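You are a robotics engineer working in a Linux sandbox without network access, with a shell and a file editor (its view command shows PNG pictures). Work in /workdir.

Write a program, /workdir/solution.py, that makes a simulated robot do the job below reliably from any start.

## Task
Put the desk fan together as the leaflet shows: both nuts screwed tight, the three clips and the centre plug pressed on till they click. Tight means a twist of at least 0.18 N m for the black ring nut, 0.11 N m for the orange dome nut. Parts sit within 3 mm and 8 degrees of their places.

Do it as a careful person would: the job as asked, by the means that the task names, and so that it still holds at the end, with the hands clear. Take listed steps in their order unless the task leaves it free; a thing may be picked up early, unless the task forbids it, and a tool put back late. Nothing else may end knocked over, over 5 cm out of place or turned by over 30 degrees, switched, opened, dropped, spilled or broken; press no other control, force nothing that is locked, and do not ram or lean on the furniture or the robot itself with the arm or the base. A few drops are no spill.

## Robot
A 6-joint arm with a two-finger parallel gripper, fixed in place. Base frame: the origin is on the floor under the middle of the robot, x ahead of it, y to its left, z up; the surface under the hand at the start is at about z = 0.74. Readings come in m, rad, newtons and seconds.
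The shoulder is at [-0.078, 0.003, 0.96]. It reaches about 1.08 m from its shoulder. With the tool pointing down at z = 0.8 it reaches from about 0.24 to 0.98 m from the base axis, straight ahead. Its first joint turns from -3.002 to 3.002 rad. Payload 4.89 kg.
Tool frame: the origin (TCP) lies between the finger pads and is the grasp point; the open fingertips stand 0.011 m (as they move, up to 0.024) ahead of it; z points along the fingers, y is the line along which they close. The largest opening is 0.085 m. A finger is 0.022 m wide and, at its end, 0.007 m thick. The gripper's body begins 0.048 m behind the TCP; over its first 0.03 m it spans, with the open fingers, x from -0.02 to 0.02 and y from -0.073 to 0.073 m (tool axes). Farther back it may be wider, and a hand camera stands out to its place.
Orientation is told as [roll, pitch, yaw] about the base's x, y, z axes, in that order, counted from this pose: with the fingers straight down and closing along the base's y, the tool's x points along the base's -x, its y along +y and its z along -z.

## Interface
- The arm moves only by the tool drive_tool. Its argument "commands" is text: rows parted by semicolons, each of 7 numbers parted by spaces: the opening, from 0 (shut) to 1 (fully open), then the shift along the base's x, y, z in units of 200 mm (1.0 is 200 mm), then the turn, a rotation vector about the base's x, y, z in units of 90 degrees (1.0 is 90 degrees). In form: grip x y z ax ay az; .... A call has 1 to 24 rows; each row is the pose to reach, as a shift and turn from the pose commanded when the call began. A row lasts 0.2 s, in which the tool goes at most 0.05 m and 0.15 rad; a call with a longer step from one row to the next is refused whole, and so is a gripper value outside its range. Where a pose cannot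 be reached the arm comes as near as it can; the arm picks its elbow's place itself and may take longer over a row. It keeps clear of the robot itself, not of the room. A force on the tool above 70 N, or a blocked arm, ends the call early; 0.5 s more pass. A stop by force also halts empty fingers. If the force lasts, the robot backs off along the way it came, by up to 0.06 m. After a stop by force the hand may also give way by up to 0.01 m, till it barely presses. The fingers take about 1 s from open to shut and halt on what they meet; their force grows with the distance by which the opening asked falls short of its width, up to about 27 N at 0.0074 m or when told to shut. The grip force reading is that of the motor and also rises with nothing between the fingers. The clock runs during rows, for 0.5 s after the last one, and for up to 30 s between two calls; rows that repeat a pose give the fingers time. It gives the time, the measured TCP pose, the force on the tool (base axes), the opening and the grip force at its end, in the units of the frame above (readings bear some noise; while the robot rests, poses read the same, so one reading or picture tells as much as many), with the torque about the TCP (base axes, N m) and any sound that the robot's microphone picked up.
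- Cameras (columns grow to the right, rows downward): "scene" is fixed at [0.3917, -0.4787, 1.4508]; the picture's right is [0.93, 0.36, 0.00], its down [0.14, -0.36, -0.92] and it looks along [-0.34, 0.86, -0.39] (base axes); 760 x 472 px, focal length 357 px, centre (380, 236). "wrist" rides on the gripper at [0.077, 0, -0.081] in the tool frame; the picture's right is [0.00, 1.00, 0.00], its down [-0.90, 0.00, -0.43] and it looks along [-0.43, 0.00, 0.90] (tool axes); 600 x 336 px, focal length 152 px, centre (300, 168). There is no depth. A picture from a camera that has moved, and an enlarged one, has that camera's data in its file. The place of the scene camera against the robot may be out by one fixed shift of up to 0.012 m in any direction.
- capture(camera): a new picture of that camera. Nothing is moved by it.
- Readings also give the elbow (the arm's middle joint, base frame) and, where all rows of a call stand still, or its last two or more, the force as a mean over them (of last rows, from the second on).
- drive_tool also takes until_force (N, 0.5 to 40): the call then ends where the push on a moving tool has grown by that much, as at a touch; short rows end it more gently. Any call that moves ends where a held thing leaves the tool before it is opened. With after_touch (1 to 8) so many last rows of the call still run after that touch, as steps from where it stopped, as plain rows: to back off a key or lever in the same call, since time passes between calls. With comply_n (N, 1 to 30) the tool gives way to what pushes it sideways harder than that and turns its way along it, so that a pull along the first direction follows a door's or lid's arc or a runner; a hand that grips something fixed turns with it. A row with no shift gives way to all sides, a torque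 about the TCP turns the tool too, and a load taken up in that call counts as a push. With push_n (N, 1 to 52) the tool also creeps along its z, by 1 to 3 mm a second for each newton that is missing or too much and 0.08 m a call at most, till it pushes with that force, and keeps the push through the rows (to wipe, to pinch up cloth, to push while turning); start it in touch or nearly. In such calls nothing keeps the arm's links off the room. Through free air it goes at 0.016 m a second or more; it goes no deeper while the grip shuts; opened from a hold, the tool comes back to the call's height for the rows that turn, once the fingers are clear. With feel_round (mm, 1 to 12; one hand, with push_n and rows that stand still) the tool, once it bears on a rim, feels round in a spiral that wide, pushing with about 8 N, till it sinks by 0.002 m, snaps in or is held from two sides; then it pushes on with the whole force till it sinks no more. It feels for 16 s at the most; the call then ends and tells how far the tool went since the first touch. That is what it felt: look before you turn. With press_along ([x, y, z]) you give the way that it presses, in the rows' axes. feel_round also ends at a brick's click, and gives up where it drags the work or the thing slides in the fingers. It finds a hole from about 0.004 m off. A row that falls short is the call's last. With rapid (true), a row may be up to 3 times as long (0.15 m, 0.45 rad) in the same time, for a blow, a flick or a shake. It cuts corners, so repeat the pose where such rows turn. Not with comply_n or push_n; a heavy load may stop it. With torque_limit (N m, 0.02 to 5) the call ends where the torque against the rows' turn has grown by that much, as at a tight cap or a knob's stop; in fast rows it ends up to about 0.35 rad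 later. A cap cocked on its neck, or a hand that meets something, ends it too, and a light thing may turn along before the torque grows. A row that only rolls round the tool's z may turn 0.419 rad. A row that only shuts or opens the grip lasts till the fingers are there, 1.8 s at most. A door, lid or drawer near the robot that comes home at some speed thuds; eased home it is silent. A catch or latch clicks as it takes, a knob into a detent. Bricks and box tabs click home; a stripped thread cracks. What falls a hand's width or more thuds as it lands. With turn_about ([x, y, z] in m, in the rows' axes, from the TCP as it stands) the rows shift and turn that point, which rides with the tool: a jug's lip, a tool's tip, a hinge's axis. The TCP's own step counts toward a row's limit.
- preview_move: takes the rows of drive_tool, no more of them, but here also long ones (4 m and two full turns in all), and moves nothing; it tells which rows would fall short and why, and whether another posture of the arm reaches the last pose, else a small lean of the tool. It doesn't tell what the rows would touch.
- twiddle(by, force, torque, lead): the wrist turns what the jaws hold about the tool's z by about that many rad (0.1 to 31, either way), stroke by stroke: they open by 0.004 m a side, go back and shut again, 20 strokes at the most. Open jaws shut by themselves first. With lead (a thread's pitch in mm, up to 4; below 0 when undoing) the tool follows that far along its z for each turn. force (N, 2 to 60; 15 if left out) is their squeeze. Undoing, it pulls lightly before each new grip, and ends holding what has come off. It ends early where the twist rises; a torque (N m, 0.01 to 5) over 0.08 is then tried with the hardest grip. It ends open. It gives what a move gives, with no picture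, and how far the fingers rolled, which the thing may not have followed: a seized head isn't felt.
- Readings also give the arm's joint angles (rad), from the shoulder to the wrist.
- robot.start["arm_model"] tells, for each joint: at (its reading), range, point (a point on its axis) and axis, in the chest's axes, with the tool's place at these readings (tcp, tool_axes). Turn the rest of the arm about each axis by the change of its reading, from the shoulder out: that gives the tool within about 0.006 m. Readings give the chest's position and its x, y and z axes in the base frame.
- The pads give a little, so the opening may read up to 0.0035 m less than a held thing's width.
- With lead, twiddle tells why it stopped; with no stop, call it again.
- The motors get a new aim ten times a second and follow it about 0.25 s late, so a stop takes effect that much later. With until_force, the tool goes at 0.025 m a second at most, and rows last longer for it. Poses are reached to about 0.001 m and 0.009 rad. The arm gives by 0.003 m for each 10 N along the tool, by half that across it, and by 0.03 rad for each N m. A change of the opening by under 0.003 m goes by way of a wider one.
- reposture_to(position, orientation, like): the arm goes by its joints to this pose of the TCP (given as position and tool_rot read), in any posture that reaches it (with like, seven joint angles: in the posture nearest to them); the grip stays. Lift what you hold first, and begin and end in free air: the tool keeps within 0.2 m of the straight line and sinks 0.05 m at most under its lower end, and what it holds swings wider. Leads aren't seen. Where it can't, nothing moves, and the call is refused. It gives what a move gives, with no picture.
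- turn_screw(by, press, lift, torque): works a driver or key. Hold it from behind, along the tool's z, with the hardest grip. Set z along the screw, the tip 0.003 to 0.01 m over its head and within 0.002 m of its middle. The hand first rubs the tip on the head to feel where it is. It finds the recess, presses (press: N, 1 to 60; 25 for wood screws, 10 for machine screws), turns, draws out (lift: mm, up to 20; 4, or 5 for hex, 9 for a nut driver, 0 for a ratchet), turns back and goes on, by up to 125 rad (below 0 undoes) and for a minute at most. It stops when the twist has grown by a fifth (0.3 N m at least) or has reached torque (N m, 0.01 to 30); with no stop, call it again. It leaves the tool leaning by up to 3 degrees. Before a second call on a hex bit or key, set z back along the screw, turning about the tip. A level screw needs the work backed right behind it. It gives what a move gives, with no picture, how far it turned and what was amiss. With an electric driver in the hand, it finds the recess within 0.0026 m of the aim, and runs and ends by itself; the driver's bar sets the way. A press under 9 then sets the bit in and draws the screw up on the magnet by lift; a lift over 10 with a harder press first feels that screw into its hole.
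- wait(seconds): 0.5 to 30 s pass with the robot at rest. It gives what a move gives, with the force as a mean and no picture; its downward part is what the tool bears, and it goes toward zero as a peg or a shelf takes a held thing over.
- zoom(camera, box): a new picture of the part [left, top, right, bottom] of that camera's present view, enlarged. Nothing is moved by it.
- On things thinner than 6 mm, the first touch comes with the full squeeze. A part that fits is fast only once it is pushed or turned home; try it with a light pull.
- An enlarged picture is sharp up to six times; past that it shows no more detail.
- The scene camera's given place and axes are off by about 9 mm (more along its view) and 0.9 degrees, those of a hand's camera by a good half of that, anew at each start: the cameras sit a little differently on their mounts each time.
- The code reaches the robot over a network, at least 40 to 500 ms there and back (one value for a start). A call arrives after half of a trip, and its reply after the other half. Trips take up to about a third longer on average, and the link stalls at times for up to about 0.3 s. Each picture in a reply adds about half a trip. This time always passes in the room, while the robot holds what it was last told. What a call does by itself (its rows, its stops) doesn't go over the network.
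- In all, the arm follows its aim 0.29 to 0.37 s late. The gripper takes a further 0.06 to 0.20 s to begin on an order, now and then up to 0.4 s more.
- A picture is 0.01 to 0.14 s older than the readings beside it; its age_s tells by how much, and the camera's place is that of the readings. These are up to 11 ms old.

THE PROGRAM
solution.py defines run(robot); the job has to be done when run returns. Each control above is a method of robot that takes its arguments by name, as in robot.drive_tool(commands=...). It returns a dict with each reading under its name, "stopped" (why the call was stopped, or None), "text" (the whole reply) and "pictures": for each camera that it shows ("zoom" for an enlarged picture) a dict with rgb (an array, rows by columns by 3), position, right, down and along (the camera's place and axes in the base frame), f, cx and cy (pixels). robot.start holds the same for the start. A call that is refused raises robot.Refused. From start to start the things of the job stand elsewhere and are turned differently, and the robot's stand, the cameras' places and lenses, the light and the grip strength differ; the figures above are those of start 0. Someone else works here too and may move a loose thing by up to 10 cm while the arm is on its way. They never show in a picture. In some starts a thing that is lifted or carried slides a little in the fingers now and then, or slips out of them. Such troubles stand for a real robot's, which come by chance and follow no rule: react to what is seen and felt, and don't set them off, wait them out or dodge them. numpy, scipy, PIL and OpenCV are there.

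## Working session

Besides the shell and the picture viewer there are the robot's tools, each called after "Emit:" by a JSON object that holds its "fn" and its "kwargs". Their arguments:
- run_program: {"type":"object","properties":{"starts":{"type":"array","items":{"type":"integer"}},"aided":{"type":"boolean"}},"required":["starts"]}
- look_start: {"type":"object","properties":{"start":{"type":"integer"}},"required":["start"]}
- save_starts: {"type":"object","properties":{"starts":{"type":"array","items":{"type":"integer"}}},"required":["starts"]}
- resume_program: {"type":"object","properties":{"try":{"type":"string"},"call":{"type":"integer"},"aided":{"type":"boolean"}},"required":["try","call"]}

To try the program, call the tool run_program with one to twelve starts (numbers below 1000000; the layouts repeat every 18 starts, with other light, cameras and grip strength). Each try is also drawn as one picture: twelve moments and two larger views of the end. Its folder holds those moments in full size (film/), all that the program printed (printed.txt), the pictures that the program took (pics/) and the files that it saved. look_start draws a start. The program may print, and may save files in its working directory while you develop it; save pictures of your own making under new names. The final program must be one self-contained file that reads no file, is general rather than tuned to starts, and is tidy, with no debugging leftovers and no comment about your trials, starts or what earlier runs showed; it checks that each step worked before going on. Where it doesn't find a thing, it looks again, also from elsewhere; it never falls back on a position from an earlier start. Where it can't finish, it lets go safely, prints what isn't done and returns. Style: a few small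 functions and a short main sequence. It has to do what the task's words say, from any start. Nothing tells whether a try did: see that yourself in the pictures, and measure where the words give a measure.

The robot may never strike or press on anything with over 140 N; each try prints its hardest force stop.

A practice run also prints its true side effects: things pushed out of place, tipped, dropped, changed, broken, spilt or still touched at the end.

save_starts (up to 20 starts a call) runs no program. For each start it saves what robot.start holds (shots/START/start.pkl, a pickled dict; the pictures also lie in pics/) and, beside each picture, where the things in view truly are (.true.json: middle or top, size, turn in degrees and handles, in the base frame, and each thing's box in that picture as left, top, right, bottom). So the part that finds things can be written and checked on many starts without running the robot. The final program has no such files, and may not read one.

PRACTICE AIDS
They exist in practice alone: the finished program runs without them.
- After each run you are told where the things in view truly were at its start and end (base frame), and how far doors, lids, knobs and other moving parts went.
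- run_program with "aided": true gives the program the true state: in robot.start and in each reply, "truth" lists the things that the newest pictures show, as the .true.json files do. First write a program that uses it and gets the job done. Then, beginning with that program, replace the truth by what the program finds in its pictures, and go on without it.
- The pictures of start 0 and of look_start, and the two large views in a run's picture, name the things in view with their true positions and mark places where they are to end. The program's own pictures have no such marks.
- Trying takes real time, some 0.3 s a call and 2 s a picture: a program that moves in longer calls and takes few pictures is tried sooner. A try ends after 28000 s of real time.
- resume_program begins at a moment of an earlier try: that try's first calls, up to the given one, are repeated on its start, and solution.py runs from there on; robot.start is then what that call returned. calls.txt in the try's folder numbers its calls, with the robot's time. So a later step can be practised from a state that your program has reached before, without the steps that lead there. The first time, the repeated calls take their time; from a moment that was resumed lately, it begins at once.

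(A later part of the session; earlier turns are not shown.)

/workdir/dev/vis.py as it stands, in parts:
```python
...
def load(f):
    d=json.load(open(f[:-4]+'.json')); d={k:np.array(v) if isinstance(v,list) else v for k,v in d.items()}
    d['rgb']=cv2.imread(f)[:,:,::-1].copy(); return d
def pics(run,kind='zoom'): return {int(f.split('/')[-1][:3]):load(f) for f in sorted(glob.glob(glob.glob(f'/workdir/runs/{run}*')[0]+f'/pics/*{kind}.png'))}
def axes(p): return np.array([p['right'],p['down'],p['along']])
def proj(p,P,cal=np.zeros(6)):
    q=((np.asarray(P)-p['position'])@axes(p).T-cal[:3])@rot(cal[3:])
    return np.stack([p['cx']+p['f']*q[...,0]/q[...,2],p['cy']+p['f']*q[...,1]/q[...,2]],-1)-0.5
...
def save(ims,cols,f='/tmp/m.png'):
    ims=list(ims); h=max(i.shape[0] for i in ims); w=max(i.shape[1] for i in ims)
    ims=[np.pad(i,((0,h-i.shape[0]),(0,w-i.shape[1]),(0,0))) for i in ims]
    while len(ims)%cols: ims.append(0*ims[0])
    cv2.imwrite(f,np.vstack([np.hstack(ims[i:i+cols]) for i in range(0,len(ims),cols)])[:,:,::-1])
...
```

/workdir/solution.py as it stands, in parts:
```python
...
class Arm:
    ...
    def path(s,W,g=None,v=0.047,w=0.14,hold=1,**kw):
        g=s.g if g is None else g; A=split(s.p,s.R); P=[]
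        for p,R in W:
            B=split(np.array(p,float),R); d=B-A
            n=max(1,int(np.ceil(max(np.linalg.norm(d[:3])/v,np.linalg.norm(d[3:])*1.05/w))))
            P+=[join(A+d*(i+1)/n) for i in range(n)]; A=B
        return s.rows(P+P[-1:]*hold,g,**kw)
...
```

View /tmp/m.png

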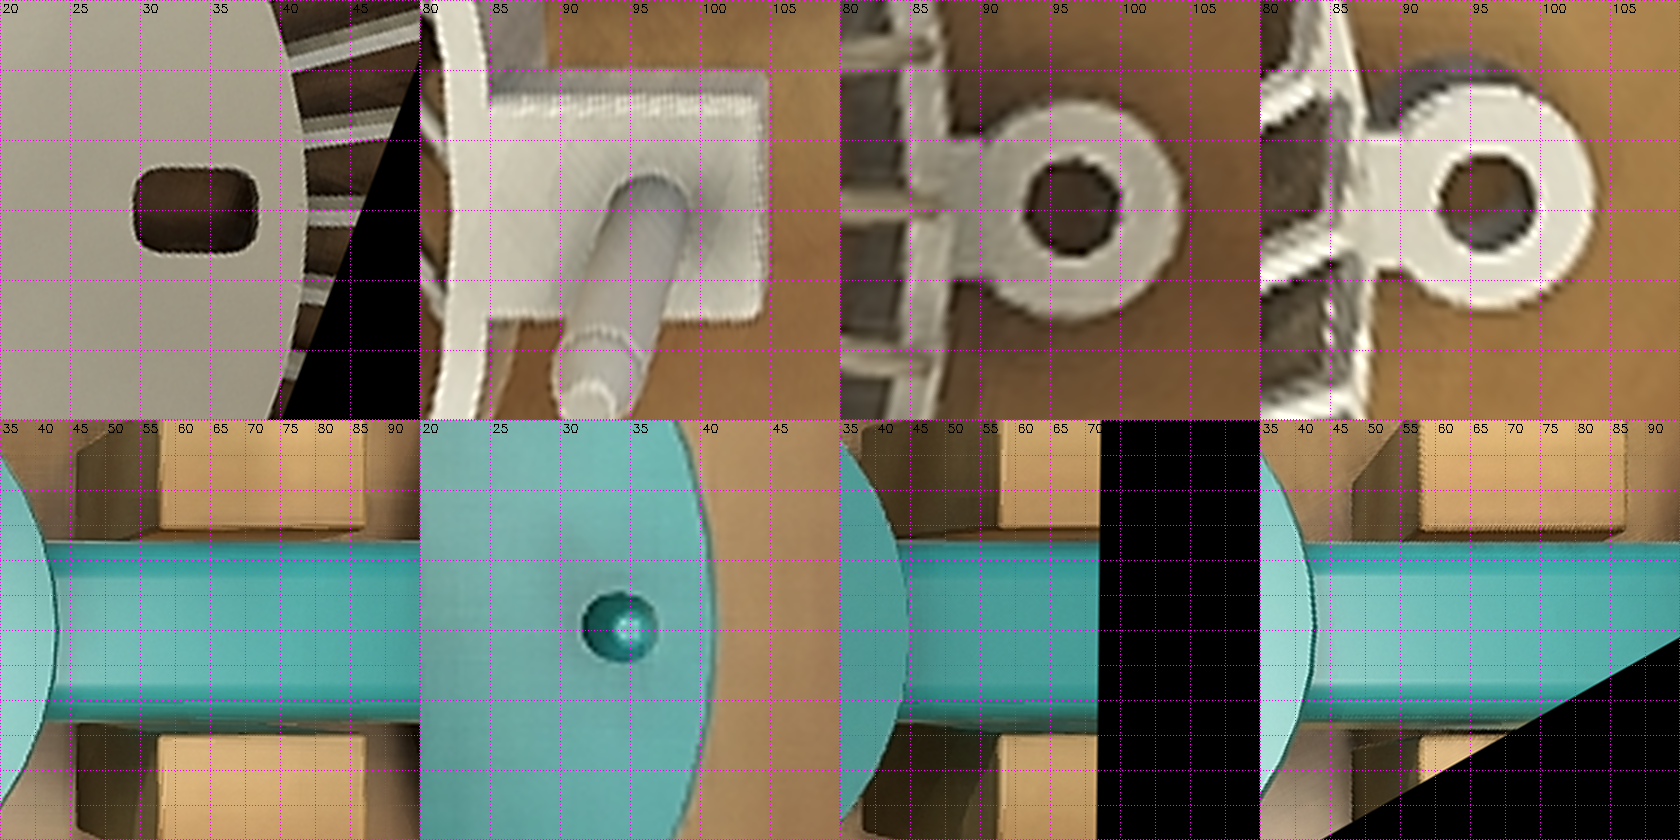

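```bash
cd /workdir
cat > dev/p1_vision.py <<'EOF'
"""Puts the desk fan together: back guard, ring nut, rotor, dome nut, front guard, three clips, centre plug.

Every part is found by fitting its known shape to the edges in pictures of the wrist camera: where it lies,
in the fingers, and again on the fan, to check the step. Lengths are in metres, shapes in millimetres.
"""
from collections import namedtuple

import cv2
import numpy as np
from scipy.optimize import least_squares
from scipy.spatial.transform import Rotation

MM = 1e-3
X, Y, Z = np.eye(3)
rad = np.radians

# ---------------------------------------------------------------- geometry


def rot(vector):
    return cv2.Rodrigues(np.asarray(vector, float))[0]


def rotvec(matrix):
    return Rotation.from_matrix(matrix).as_rotvec()


def unit(v):
    return v / np.maximum(np.linalg.norm(v, axis=-1, keepdims=True), 1e-12)


def wrap(angle, period=2 * np.pi):
    return (angle + period / 2) % period - period / 2


def heading(angle):
    return np.stack([np.cos(angle), np.sin(angle), 0 * angle], -1)


def bearing(v):
    return np.arctan2(v[1], v[0])


def between(a, b):
    return np.arccos(np.clip(a @ b, -1, 1))


def swing(a, b):
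    """The shortest rotation that takes direction a to direction b."""
    normal = np.cross(a, b)
    return rot(between(a, b) * unit(normal if np.linalg.norm(normal) > 1e-9 else np.cross(a, X + 0.3 * Y)))


class Pose(namedtuple("Pose", "p R")):
    """A position and a rotation. A part has its origin in the middle of its underside and its axis along z."""

    def __matmul__(self, other):
        return Pose(self.p + self.R @ other.p, self.R @ other.R)

    def inverse(self):
        return Pose(-self.p @ self.R, self.R.T)

    def at(self, points):
        return self.p + points @ self.R.T

    def local(self, points):
        return (points - self.p) @ self.R

    def shifted(self, shift):
        return Pose(self.p + shift, self.R)

    def turned(self, turn, pivot):
        return Pose(pivot + turn @ (self.p - pivot), turn @ self.R)

    @property
    def axis(self):
        return self.R[:, 2]

    @property
    def yaw(self):
        return bearing((swing(self.axis, Z) @ self.R)[:, 0])


def upright(position, yaw=0.0):
    return Pose(np.asarray(position, float), rot(yaw * Z))


# ---------------------------------------------------------------- the shapes of the parts


def outline(corners, step, closed=True, facing=Z):
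    """Points, tangents and outward directions along a polygon that has the material on its left."""
    corners = np.asarray(corners, float)
    points, tangents = [], []
    for a, b in zip(corners if closed else corners[:-1], np.roll(corners, -1, 0)):
        count = max(1, round(np.linalg.norm(b - a) / step))
        points += [a + (b - a) * (i + 0.5) / count for i in range(count)]
        tangents += [unit(b - a)] * count
    return np.stack([np.array(points) * MM, tangents, np.cross(tangents, facing)])


def circle(radius, z, count, x=0.0, span=(0, 360)):
    """Like outline, for a circle; a falling span makes it the edge of a hole."""
    e = heading(rad(span[0] + (span[1] - span[0]) * (np.arange(count) + 0.5) / count))
    sense = np.sign(span[1] - span[0])
    return np.stack([(radius * e + [x, 0, z]) * MM, sense * np.cross(Z, e), sense * e])


def repeated(curves, times):
    return [curve @ rot(2 * np.pi * k / times * Z).T for curve in curves for k in range(times)]


class Shape:
    """Turned solids, each a profile of (radius, height, is a sharp corner), and further drawn edges."""

    def __init__(self, colour, radius, height, solids=(), curves=(), symmetry=0, step=2.0):
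        self.colour, self.symmetry, self.step = colour, symmetry, step * MM
        self.radius, self.height, self.middle = radius * MM, height * MM, height * MM / 2 * Z
        self.solids = [np.array(solid, float) * [MM, MM, 1] for solid in solids]
        self.curves = np.concatenate(curves, 1) if curves else np.zeros((3, 0, 3))
        self.section = np.zeros((4 * 90, 4 * 110), np.uint8)
        for solid in solids:
            cv2.fillPoly(self.section, [np.round(4 * np.array(solid)[:, :2]).astype(np.int32) + [0, 4]], 1)
        self.section = cv2.erode(self.section, np.ones((3, 3), np.uint8))

    def holds(self, points):
        column = np.minimum(np.hypot(points[..., 0], points[..., 1]) * 4000 + 0.5, self.section.shape[1] - 1)
        row = np.clip(points[..., 2] * 4000 + 4.5, 0, self.section.shape[0] - 1)
        return self.section[row.astype(int), column.astype(int)] > 0

    def turned_edges(self, solid, eye):
        """The corners and side lines of one solid that show from the eye; yields (curve, is silhouette)."""
        side = np.roll(solid[:, :2], -1, 0) - solid[:, :2]
        normal = unit(side[:, ::-1] * [1, -1])
        for i, (r, z, sharp) in enumerate(solid):
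            if r == 0:
                continue
            e = heading(np.linspace(0, 2 * np.pi, max(16, int(2 * np.pi * r / self.step)), endpoint=False))
            before, after = (n[0] * (e @ eye - r) + n[1] * (eye[2] - z) > 0 for n in normal[[i - 1, i]])
            out = normal[i - 1] + normal[i]
            corner = np.stack([r * e + z * Z, e[:, [1, 0, 2]] * [-1, 1, 0], out[0] * e + out[1] * Z])
            if side[i - 1] @ normal[i] < 0 or side[i] @ normal[i - 1] < 0:
                yield corner[:, before != after], True
            if sharp:
                yield corner[:, before & after], False
            count = int(np.linalg.norm(side[i]) / self.step + 0.4)
            cosine = (r - normal[i, 1] * (eye[2] - z) / max(normal[i, 0], 1e-6)) / (np.hypot(*eye[:2]) + 1e-9)
            if normal[i, 0] > 0.2 and count and abs(cosine) < 1:
                for e in heading(bearing(eye) + np.arccos(cosine) * np.array([1, -1])):
                    along = side[i, 0] * e + side[i, 1] * Z
                    points = r * e + z * Z + np.outer((np.arange(count) + 0.5) / count, along)
                    yield np.stack(np.broadcast_arrays(points, unit(along), normal[i, 0] * e + normal[i, 1] * Z)), True

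    def edges(self, eye):
        """Points, tangents, outward directions and silhouette flags of all that the part does not hide itself."""
        found = [(self.curves, True)] + [edge for solid in self.solids for edge in self.turned_edges(solid, eye)]
        curve = np.concatenate([c for c, _ in found], 1)
        silhouette = np.concatenate([np.full(c.shape[1], flag) for c, flag in found])
        march = np.arange(1.0, min(2200 * self.radius, 80), 1.5)[:, None, None] * MM
        seen = ~self.holds(curve[0] + march * unit(eye - curve[0])).any(0)
        return (*curve[:, seen], silhouette[seen])


def blade():
    polar = np.array([(22, 28, 3), (32, 30, 2), (50, 33, 3), (57, 38, 4.5), (64, 51, 7), (66.5, 62, 9.5), (66, 76, 13),
                      (61, 88, 17), (44, 84, 17.5), (32, 78, 18), (22, 76, 17)])
    corners = polar[:, :1] * heading(rad(polar[:, 1] - 58)) + polar[:, 2:] * Z
    return outline(corners, 6, closed=False, facing=unit(Z - 0.5 * Y))


SLOT = [(31, 3.1, 3), (37, 3.1, 3), (38.5, 1.6, 3), (38.5, -1.6, 3), (37, -3.1, 3), (31, -3.1, 3), (29.5, -1.6, 3),
        (29.5, 1.6, 3)]
TAB = [(87, -8.1, 40), (104.5, -8.1, 40), (104.5, 8.1, 40), (87, 8.1, 40)]
SHAPES = {
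    "motor": Shape("teal", 41, 12, symmetry=1, curves=[
        circle(41, 0, 80, span=(22, 338)), circle(14.05, 12, 30, span=(360, 0)),
        outline([(50, -13, -13), (95, -13, -13)], 5, False), outline([(95, 13, -13), (50, 13, -13)], 5, False)]),
    "back guard": Shape("white", 85.5, 40, symmetry=3, step=7, solids=[
        [(14.65, 0, 0), (42, 0, 0), (42, 3, 1), (14.65, 3, 1)],
        [(82.3, 28, 0), (85.4, 28, 0), (85.4, 40, 1), (82.3, 40, 1)]],
        curves=[circle(14.65, 3, 16, span=(360, 0))] + repeated([outline(SLOT, 2), outline(TAB, 3, False)], 3)),
    "front guard": Shape("white", 85.5, 44, symmetry=3, step=7, solids=[
        [(82.4, 0, 0), (85.5, 0, 0), (85.5, 10, 0), (82.4, 10, 0)],
        [(0, 33, 0), (21.4, 33, 0), (21.4, 43.1, 0), (0, 43.1, 0)]],
        curves=[circle(21.4, 43.1, 40), circle(5.2, 42.5, 16, span=(360, 0))]
        + repeated([circle(8, 4, 12, 96.5, (-130, 130)), circle(3.6, 4, 8, 96.5, (360, 0))], 3)),
    "rotor": Shape("blue", 67, 26, symmetry=5, step=2, curves=repeated([blade()], 5), solids=[
        [(4.25, 0, 1), (18.9, 0, 0), (18.9, 25.6, 1), (4.25, 26, 1)]]),
    "ring nut": Shape("black", 22, 14, step=3, solids=[
        [(14.35, 0, 1), (21.8, 0, 0), (21.8, 13.7, 0), (14.35, 13.7, 1)]]),
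    "dome nut": Shape("orange", 13.6, 17, step=2, solids=[
        [(0, 12, 0), (4.3, 12, 0), (4.3, 0, 1), (13.3, 0, 0), (13.5, 11.8, 0), (11.5, 13.8, 0), (6, 16.2, 0),
         (0, 17, 0)]]),
    "clip": Shape("teal", 7, 16, step=1.2, solids=[
        [(0, 12, 0), (3.2, 12, 0), (3.2, 0, 1), (7, 0, 0), (7.1, 11.6, 0), (6.3, 14.4, 1), (0, 16, 0)]]),
    "plug": Shape("teal", 19.5, 22, step=2.5, solids=[
        [(0, 0, 0), (4.5, 0, 0), (5, 10, 0), (19.5, 10, 0), (19.5, 18, 1), (12, 20.6, 0), (0, 22, 0)]]),
}

# ---------------------------------------------------------------- pictures

DOWN = np.diag([-1.0, 1.0, -1.0])
CAMERA = Pose(np.array([0.077, 0, -0.0814]), np.array([[0, 1, 0], [-0.9027, 0, -0.4303], [-0.4303, 0, 0.9027]]).T)


def fingertip(width):
    """How far the fingertips stand ahead of the TCP."""
    return np.interp(width, [0.02, 0.043, 0.065, 0.085], [0.0238, 0.0221, 0.018, 0.011])


class View:
    """A picture and its camera. mount corrects how the camera sits; balance evens out the colour cast."""

    def __init__(self, picture, mount=np.zeros(6), balance=np.zeros(3), width=None):
        self.given = Pose(np.array(picture["position"]), np.array([picture[k] for k in ("right", "down", "along")]).T)
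        self.tool, self.width = self.given @ CAMERA.inverse(), width
        self.f, self.centre = picture["f"], np.array([picture["cx"], picture["cy"]]) - 0.5
        self.rgb, self.balance, self.maps = picture["rgb"].astype(np.float32), balance, {}
        self.remount(mount)

    def remount(self, mount):
        self.camera = self.given @ Pose(mount[:3], rot(mount[3:]))

    def project(self, points):
        q = self.camera.local(points)
        return self.centre + self.f * q[..., :2] / np.maximum(q[..., 2:], 1e-3)

    def shows(self, points, margin=3):
        """Whether points are in the picture and not behind the fingers."""
        u = self.project(points)
        seen = ((u > margin) & (u < np.array(self.rgb.shape[1::-1]) - margin)).all(-1)
        if self.width is None:
            return seen
        q, eye, tip = self.tool.local(points), self.tool.local(self.camera.p), fingertip(self.width)
        for x in (0.012, 0.0, -0.012):
            share = (x - eye[0]) / np.minimum(q[..., 0] - eye[0], -1e-6)
            gap = np.abs(eye[1] + share * (q[..., 1] - eye[1])) - self.width / 2
            back = tip - eye[2] - share * (q[..., 2] - eye[2])
            finger = (back > -MM) & (gap > 0.3 * MM) & (gap < 0.016) | (back > 0.026) & (gap > 0) | (back > 0.065)
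            seen &= ~(finger & (share < 1))
        return seen

    def map(self, colour, blur):
        """How much each pixel has the colour, in units of a clear difference; for None, the picture itself."""
        key = colour, round(2 * np.log2(blur))
        if key not in self.maps:
            image = cv2.GaussianBlur(self.rgb, (0, 0), 2 ** (key[1] / 2))
            r, g, b = np.moveaxis(np.log(image + 12) - self.balance, 2, 0).astype(np.float32)
            self.maps[key] = {
                None: lambda: 14 * np.sqrt(image + 12),
                "teal": lambda: np.clip(np.minimum(g, b) - r - 2 * np.maximum(b - g - 0.1, 0), 0, 0.35) / 0.15,
                "blue": lambda: np.clip(np.minimum(b - g, 0.6 * (b - r)), 0.03, 0.25) / 0.1,
                "orange": lambda: np.clip(np.minimum(r - g, 0.7 * (r - b)), 0.15, 0.8) / 0.12,
                "white": lambda: np.minimum(np.minimum(r, g), b) / 0.25,
                "black": lambda: -np.maximum(np.maximum(r, g), b) / 0.35}[colour]()
        return self.maps[key]

    def sample(self, image, pixels):
        pixels = pixels.astype(np.float32)
        return cv2.remap(image, pixels[..., 0], pixels[..., 1], cv2.INTER_LINEAR, borderMode=cv2.BORDER_REPLICATE)


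Edges = namedtuple("Edges", "view points normals pixels strength")


def find_edges(view, shape, pose, reach):
    """Looks for each edge of a shape within reach of where the pose puts it. No reach means a close look."""
    points, tangents, outward, silhouette = shape.edges(pose.local(view.camera.p))
    keep = view.shows(pose.at(points)) & (silhouette | (not reach))
    points, tangents, outward, silhouette = points[keep], tangents[keep], outward[keep], silhouette[keep]
    if len(points) < 8:
        return None
    u = view.project(pose.at(points))
    normals = unit((view.project(pose.at(points + 1e-4 * tangents)) - u)[:, ::-1] * [1, -1])
    normals *= np.sign(((view.project(pose.at(points + 1e-4 * outward)) - u) * normals).sum(1))[:, None]
    step = max(0.5, reach * view.f / view.camera.local(pose.p)[2] / 7)
    offsets = step * np.arange(-10, 11)
    line = u[:, None] + offsets[:, None] * normals[:, None]
    level = view.sample(view.map(shape.colour, max(0.8, 0.6 * step)), line)
    if reach:
        response = np.maximum(level[:, 2:-4] - level[:, 4:-2], 0) * 1.5
    else:
        colours = view.sample(view.map(None, 0.7), line)
        response = np.linalg.norm(colours[:, 2:-4] - colours[:, 4:-2], axis=2) / 5
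        response *= np.where(silhouette[:, None], np.clip(level[:, :-6] - level[:, 6:] + 0.3, 0.05, 1), 1)
    rows, offsets = np.arange(len(u)), offsets[3:-3]
    best = np.argmax((np.sqrt(response) * np.exp(-0.25 * (offsets / offsets[-1]) ** 2))[:, 1:-1], 1) + 1
    a, b, c = (response[rows, best + k] for k in (-1, 0, 1))
    offset = offsets[best] + step * np.clip(0.5 * (a - c) / np.minimum(a - 2 * b + c, -1e-6), -1, 1)
    return Edges(view, points, normals, u + offset[:, None] * normals, np.clip(1.5 * b - 0.4, 0, 1) * (b >= a) * (b >= c))


def misses(edges, pose):
    return ((edges.view.project(pose.at(edges.points)) - edges.pixels) * edges.normals).sum(1)


def agreement(edges, pose):
    """The share of a shape's edges that the picture shows where the pose puts them."""
    return 0.0 if edges is None else np.mean(edges.strength / (1 + (misses(edges, pose) / 1.5) ** 4))


def refine(views, shape, guess, spread, reaches):
    """Pulls a guessed pose onto the edges. spread is a 6 x 6 covariance: how far it may shift and turn."""
    pose, stiffness = guess, np.linalg.inv(spread)
    for reach in reaches:
        found = [e for e in (find_edges(view, shape, pose, reach) for view in views) if e]
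        for narrowing in (1.0, 0.6, 0.4):
            middle = pose.at(shape.middle)
            hessian = stiffness.copy()
            gradient = stiffness @ np.r_[middle - guess.at(shape.middle), cv2.Rodrigues(pose.R @ guess.R.T)[0][:, 0]]
            for edges in found:
                view, points, miss = edges.view, pose.at(edges.points), misses(edges, pose)
                q = view.camera.local(points)
                pull = np.c_[edges.normals, -(edges.normals * q[:, :2]).sum(1) / q[:, 2]] @ view.camera.R.T
                jacobian = np.c_[pull, np.cross(points - middle, pull)] * view.f / q[:, 2:]
                scale = narrowing * max(2.0, 0.6 * reach * view.f / q[:, 2].mean())
                weight = edges.strength / (scale ** 2 + miss ** 2)
                hessian += jacobian.T @ (weight[:, None] * jacobian)
                gradient += jacobian.T @ (weight * miss)
            change = -np.linalg.solve(hessian, gradient)
            pose = pose.turned(rot(change[3:]), middle).shifted(change[:3])
    return pose


Fit = namedtuple("Fit", "score pose")


def score(views, shape, pose):
    return [agreement(find_edges(view, shape, pose, 0), pose) for view in views]


def fit(views, shape, guesses, spread, reach):
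    """The best of the guesses after refining. Its score is that of the picture that agrees least."""
    fits = []
    for guess in guesses:
        pose = refine(views, shape, guess, spread, (reach, reach / 2, reach / 4, 0, 0))
        fits.append((score(views, shape, pose), pose))
    scores, pose = max(fits, key=lambda f: sum(f[0]))
    pose = refine(views, shape, pose, spread, (0, 0))
    return Fit(min(score(views, shape, pose)), pose)


def spread_of(shifts, turns, axes=np.eye(3)):
    """A covariance from deviations along (mm) and about (degrees) three axes."""
    frame = np.kron(np.eye(2), axes)
    return frame @ np.diag(np.r_[np.ones(3) * shifts * MM, rad(np.ones(3) * turns)] ** 2) @ frame.T
EOF
cat > dev/dbg.py <<'EOF'
import sys,time,pickle,glob; sys.path.insert(0,'/workdir/dev')
from p1_vision import *
import vis
from vis import save,pics
np.set_printoptions(precision=2,suppress=True,linewidth=200)
def overlay(view,shape,pose,k=1.0,crop=None):
    im=cv2.resize(view.rgb.astype(np.uint8),None,fx=k,fy=k,interpolation=cv2.INTER_CUBIC)
    e=find_edges(view,shape,pose,0)
    if e:
        q=e.strength/(1+(misses(e,pose)/1.5)**4)
        for u,s in zip(view.project(pose.at(e.points)),q):
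            cv2.circle(im,tuple(int(x) for x in np.round(((u+.5)*k-.5)*8)),9,(0,255,0) if s>0.5 else (255,0,255),-1,cv2.LINE_AA,3)
    if crop:
        c=(view.project(pose.at(shape.middle))*k).astype(int); im=np.pad(im,((crop,crop),(crop,crop),(0,0)))
        c=np.clip(c,0,np.array(im.shape[1::-1])-2*crop); im=im[c[1]:c[1]+2*crop,c[0]:c[0]+2*crop]
    return im
def show(pose): return f'p{(pose.p*1e3).round(2)} tilt{np.degrees(rotvec(swing(Z,pose.axis)))[:2].round(1)} yaw{np.degrees(pose.yaw):.1f}'
EOF
cat > dev/t1.py <<'EOF'
from dbg import *
L=pickle.load(open('/workdir/runs/007_start0/log.pkl','rb')); cal=np.load('/workdir/dev/cal7.npy')
T={'motor':('motor',(.25,.585,.814),90),'back':('back guard',(.03516,.66978,.752),50.2),'front':('front guard',(.46626,.64581,.752),.5),'rotor':('rotor',(-.17581,.54612,.752),58),'ring':('ring nut',(.16728,.48293,.752),0),'plug':('plug',(.52026,.49259,.752),0),'clip':('clip',(.63228,.49169,.752),0),'dome':('dome nut',(.49706,.41694,.74),0)}
P=pics('004'); extra={'back':[19],'front':[43],'rotor':[27],'ring':[36,38],'plug':[59,62],'clip':[67,69],'dome':[52,54],'motor':[]}
ims=[]
for k,(n,p,y) in T.items():
    V=[View(q,cal) for q in L[k][:4]+[P[i] for i in extra[k]]]; S=SHAPES[n]; g=upright(p,rad(y)).shifted(np.array([2,-1,1])*MM)
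    t=time.time(); f=fit(V,S,[g],spread_of(10,20),0.005); print(k,round(time.time()-t,2),show(f.pose.shifted(-np.array(p))),np.array(score(V,S,f.pose)))
    for v in V: 
        h=fit([v],S,[g],spread_of(10,20),0.005); print('     ',round(h.score,2),show(h.pose.shifted(-np.array(p))))
    ims+=[overlay(V[1],S,f.pose,1.2,200),overlay(V[-1],S,f.pose,1.2,200)]
save(ims,4)
EOF
cd dev; python3 t1.py
```

```text
motor 0.2 p[ 0.18 -0.29 -0.28] tilt[ 0.2 -0. ] yaw89.4 [0.62 0.72 0.72 0.82]
      0.61 p[-1.06 -2.02 -0.68] tilt[ 5. -3.] yaw89.3
      0.76 p[ 0.55 -0.07  0.23] tilt[ 0.2 -0.6] yaw92.2
      0.73 p[ 0.3  -0.27 -0.06] tilt[0.2 0.4] yaw89.1
      0.3 p[1.36 6.33 6.48] tilt[ 0.4 -0. ] yaw82.8
back 0.31 p[ 0.01  0.02 -0.13] tilt[0. 0.] yaw50.0 [0.82 0.86 0.82 0.93 0.93]
      0.82 p[ 0.04 -0.02 -0.16] tilt[ 0.  -0.1] yaw49.9
      0.85 p[ 0.28  0.07 -0.35] tilt[0.1 0. ] yaw50.0
      0.84 p[-0.08  0.11 -0.1 ] tilt[0.  0.1] yaw50.0
      0.92 p[-0.06  0.   -0.21] tilt[-0.1 -0. ] yaw50.0
      0.93 p[ 0.09  0.05 -0.2 ] tilt[-0.1 -0.1] yaw50.0
front 0.31 p[-0.01 -0.13 -0.12] tilt[-0.1  0. ] yaw0.6 [0.74 0.73 0.73 0.62 0.8 ]
      0.75 p[-0.17 -0.31  0.03] tilt[-0.1  0.1] yaw0.6
      0.72 p[-0.01  0.16 -0.29] tilt[-0.1  0. ] yaw0.4
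      0.76 p[-0.06 -0.28 -0.26] tilt[-0.1  0.2] yaw0.8
      0.66 p[0.04 0.44 0.06] tilt[ 0.4 -0. ] yaw0.8
      0.82 p[ 0.09 -0.04 -0.18] tilt[-0. -0.] yaw0.6
rotor 0.3 p[-0.21  0.19 -0.05] tilt[1.  0.3] yaw56.9 [0.51 0.46 0.54 0.6  0.57]
      0.52 p[ 0.18 -0.88  0.65] tilt[ 0.4 -0.6] yaw57.3
      0.48 p[ 1.17 -0.48  1.17] tilt[0.7 0.4] yaw57.4
      0.54 p[-0.14 -0.21 -0.09] tilt[-0.3  0.8] yaw56.9
      0.57 p[-0.08 -0.33  1.51] tilt[-0.   0.1] yaw56.9
      0.57 p[-0.38  0.35  0.97] tilt[0.8 1. ] yaw57.0
ring 0.23 p[-0.04 -0.07 -0.05] tilt[-0.5  0.2] yaw-17.7 [0.4  0.44 0.62 0.49]
      0.19 p[-5.75 -0.91  5.97] tilt[0.6 2.5] yaw5.2
      0.55 p[-1.49 -5.03  2.01] tilt[-1.   0.2] yaw-17.6
      0.62 p[-0.08 -0.01 -0.02] tilt[-0.1  0.4] yaw10.0
      0.39 p[-3.   -4.38  4.43] tilt[-2.3  1. ] yaw-8.6
plug 0.26 p[0.08 0.23 0.21] tilt[ 1.1 -0.3] yaw1.2 [0.5  0.7  0.63 0.65]
      0.89 p[ 0.51  0.06 -1.08] tilt[0.1 0. ] yaw-3.6
      0.7 p[-0.13 -0.49  0.78] tilt[ 2.  -0.6] yaw8.0
      0.95 p[-0.28 -0.78 -0.52] tilt[-3.   1.1] yaw0.0
      0.32 p[-0.36 -0.54  0.52] tilt[ 0.3 -0.4] yaw1.4
clip 0.23 p[-0.17 -0.19 -0.15] tilt[-0.7  0.5] yaw-0.4 [0.74 0.7  0.85 0.59]
      0.53 p[-9.98 -0.86  5.71] tilt[ 0.6 -0.1] yaw5.9
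      0.7 p[-5.69 -5.32  2.31] tilt[ 0.5 -0.1] yaw-11.0
      0.79 p[-0.58  0.29 -3.32] tilt[1.7 1.8] yaw-0.9
      0.4 p[-2.57 -2.22  1.97] tilt[-1.6  1.5] yaw16.0
dome 0.27 p[ 0.25  0.34 -0.64] tilt[ 2.4 -1.9] yaw-10.3 [0.61 0.44 0.29 0.46]
      0.71 p[-2.47  1.07  2.77] tilt[1.7 2.2] yaw3.4
      0.42 p[-0.44 -1.69  0.92] tilt[-1.1  0.8] yaw1.1
      0.29 p[-1.82 -0.49  0.66] tilt[-0.8 10.3] yaw-0.1
      0.66 p[-2.5  -2.35  1.82] tilt[-0.6  2. ] yaw7.6
```

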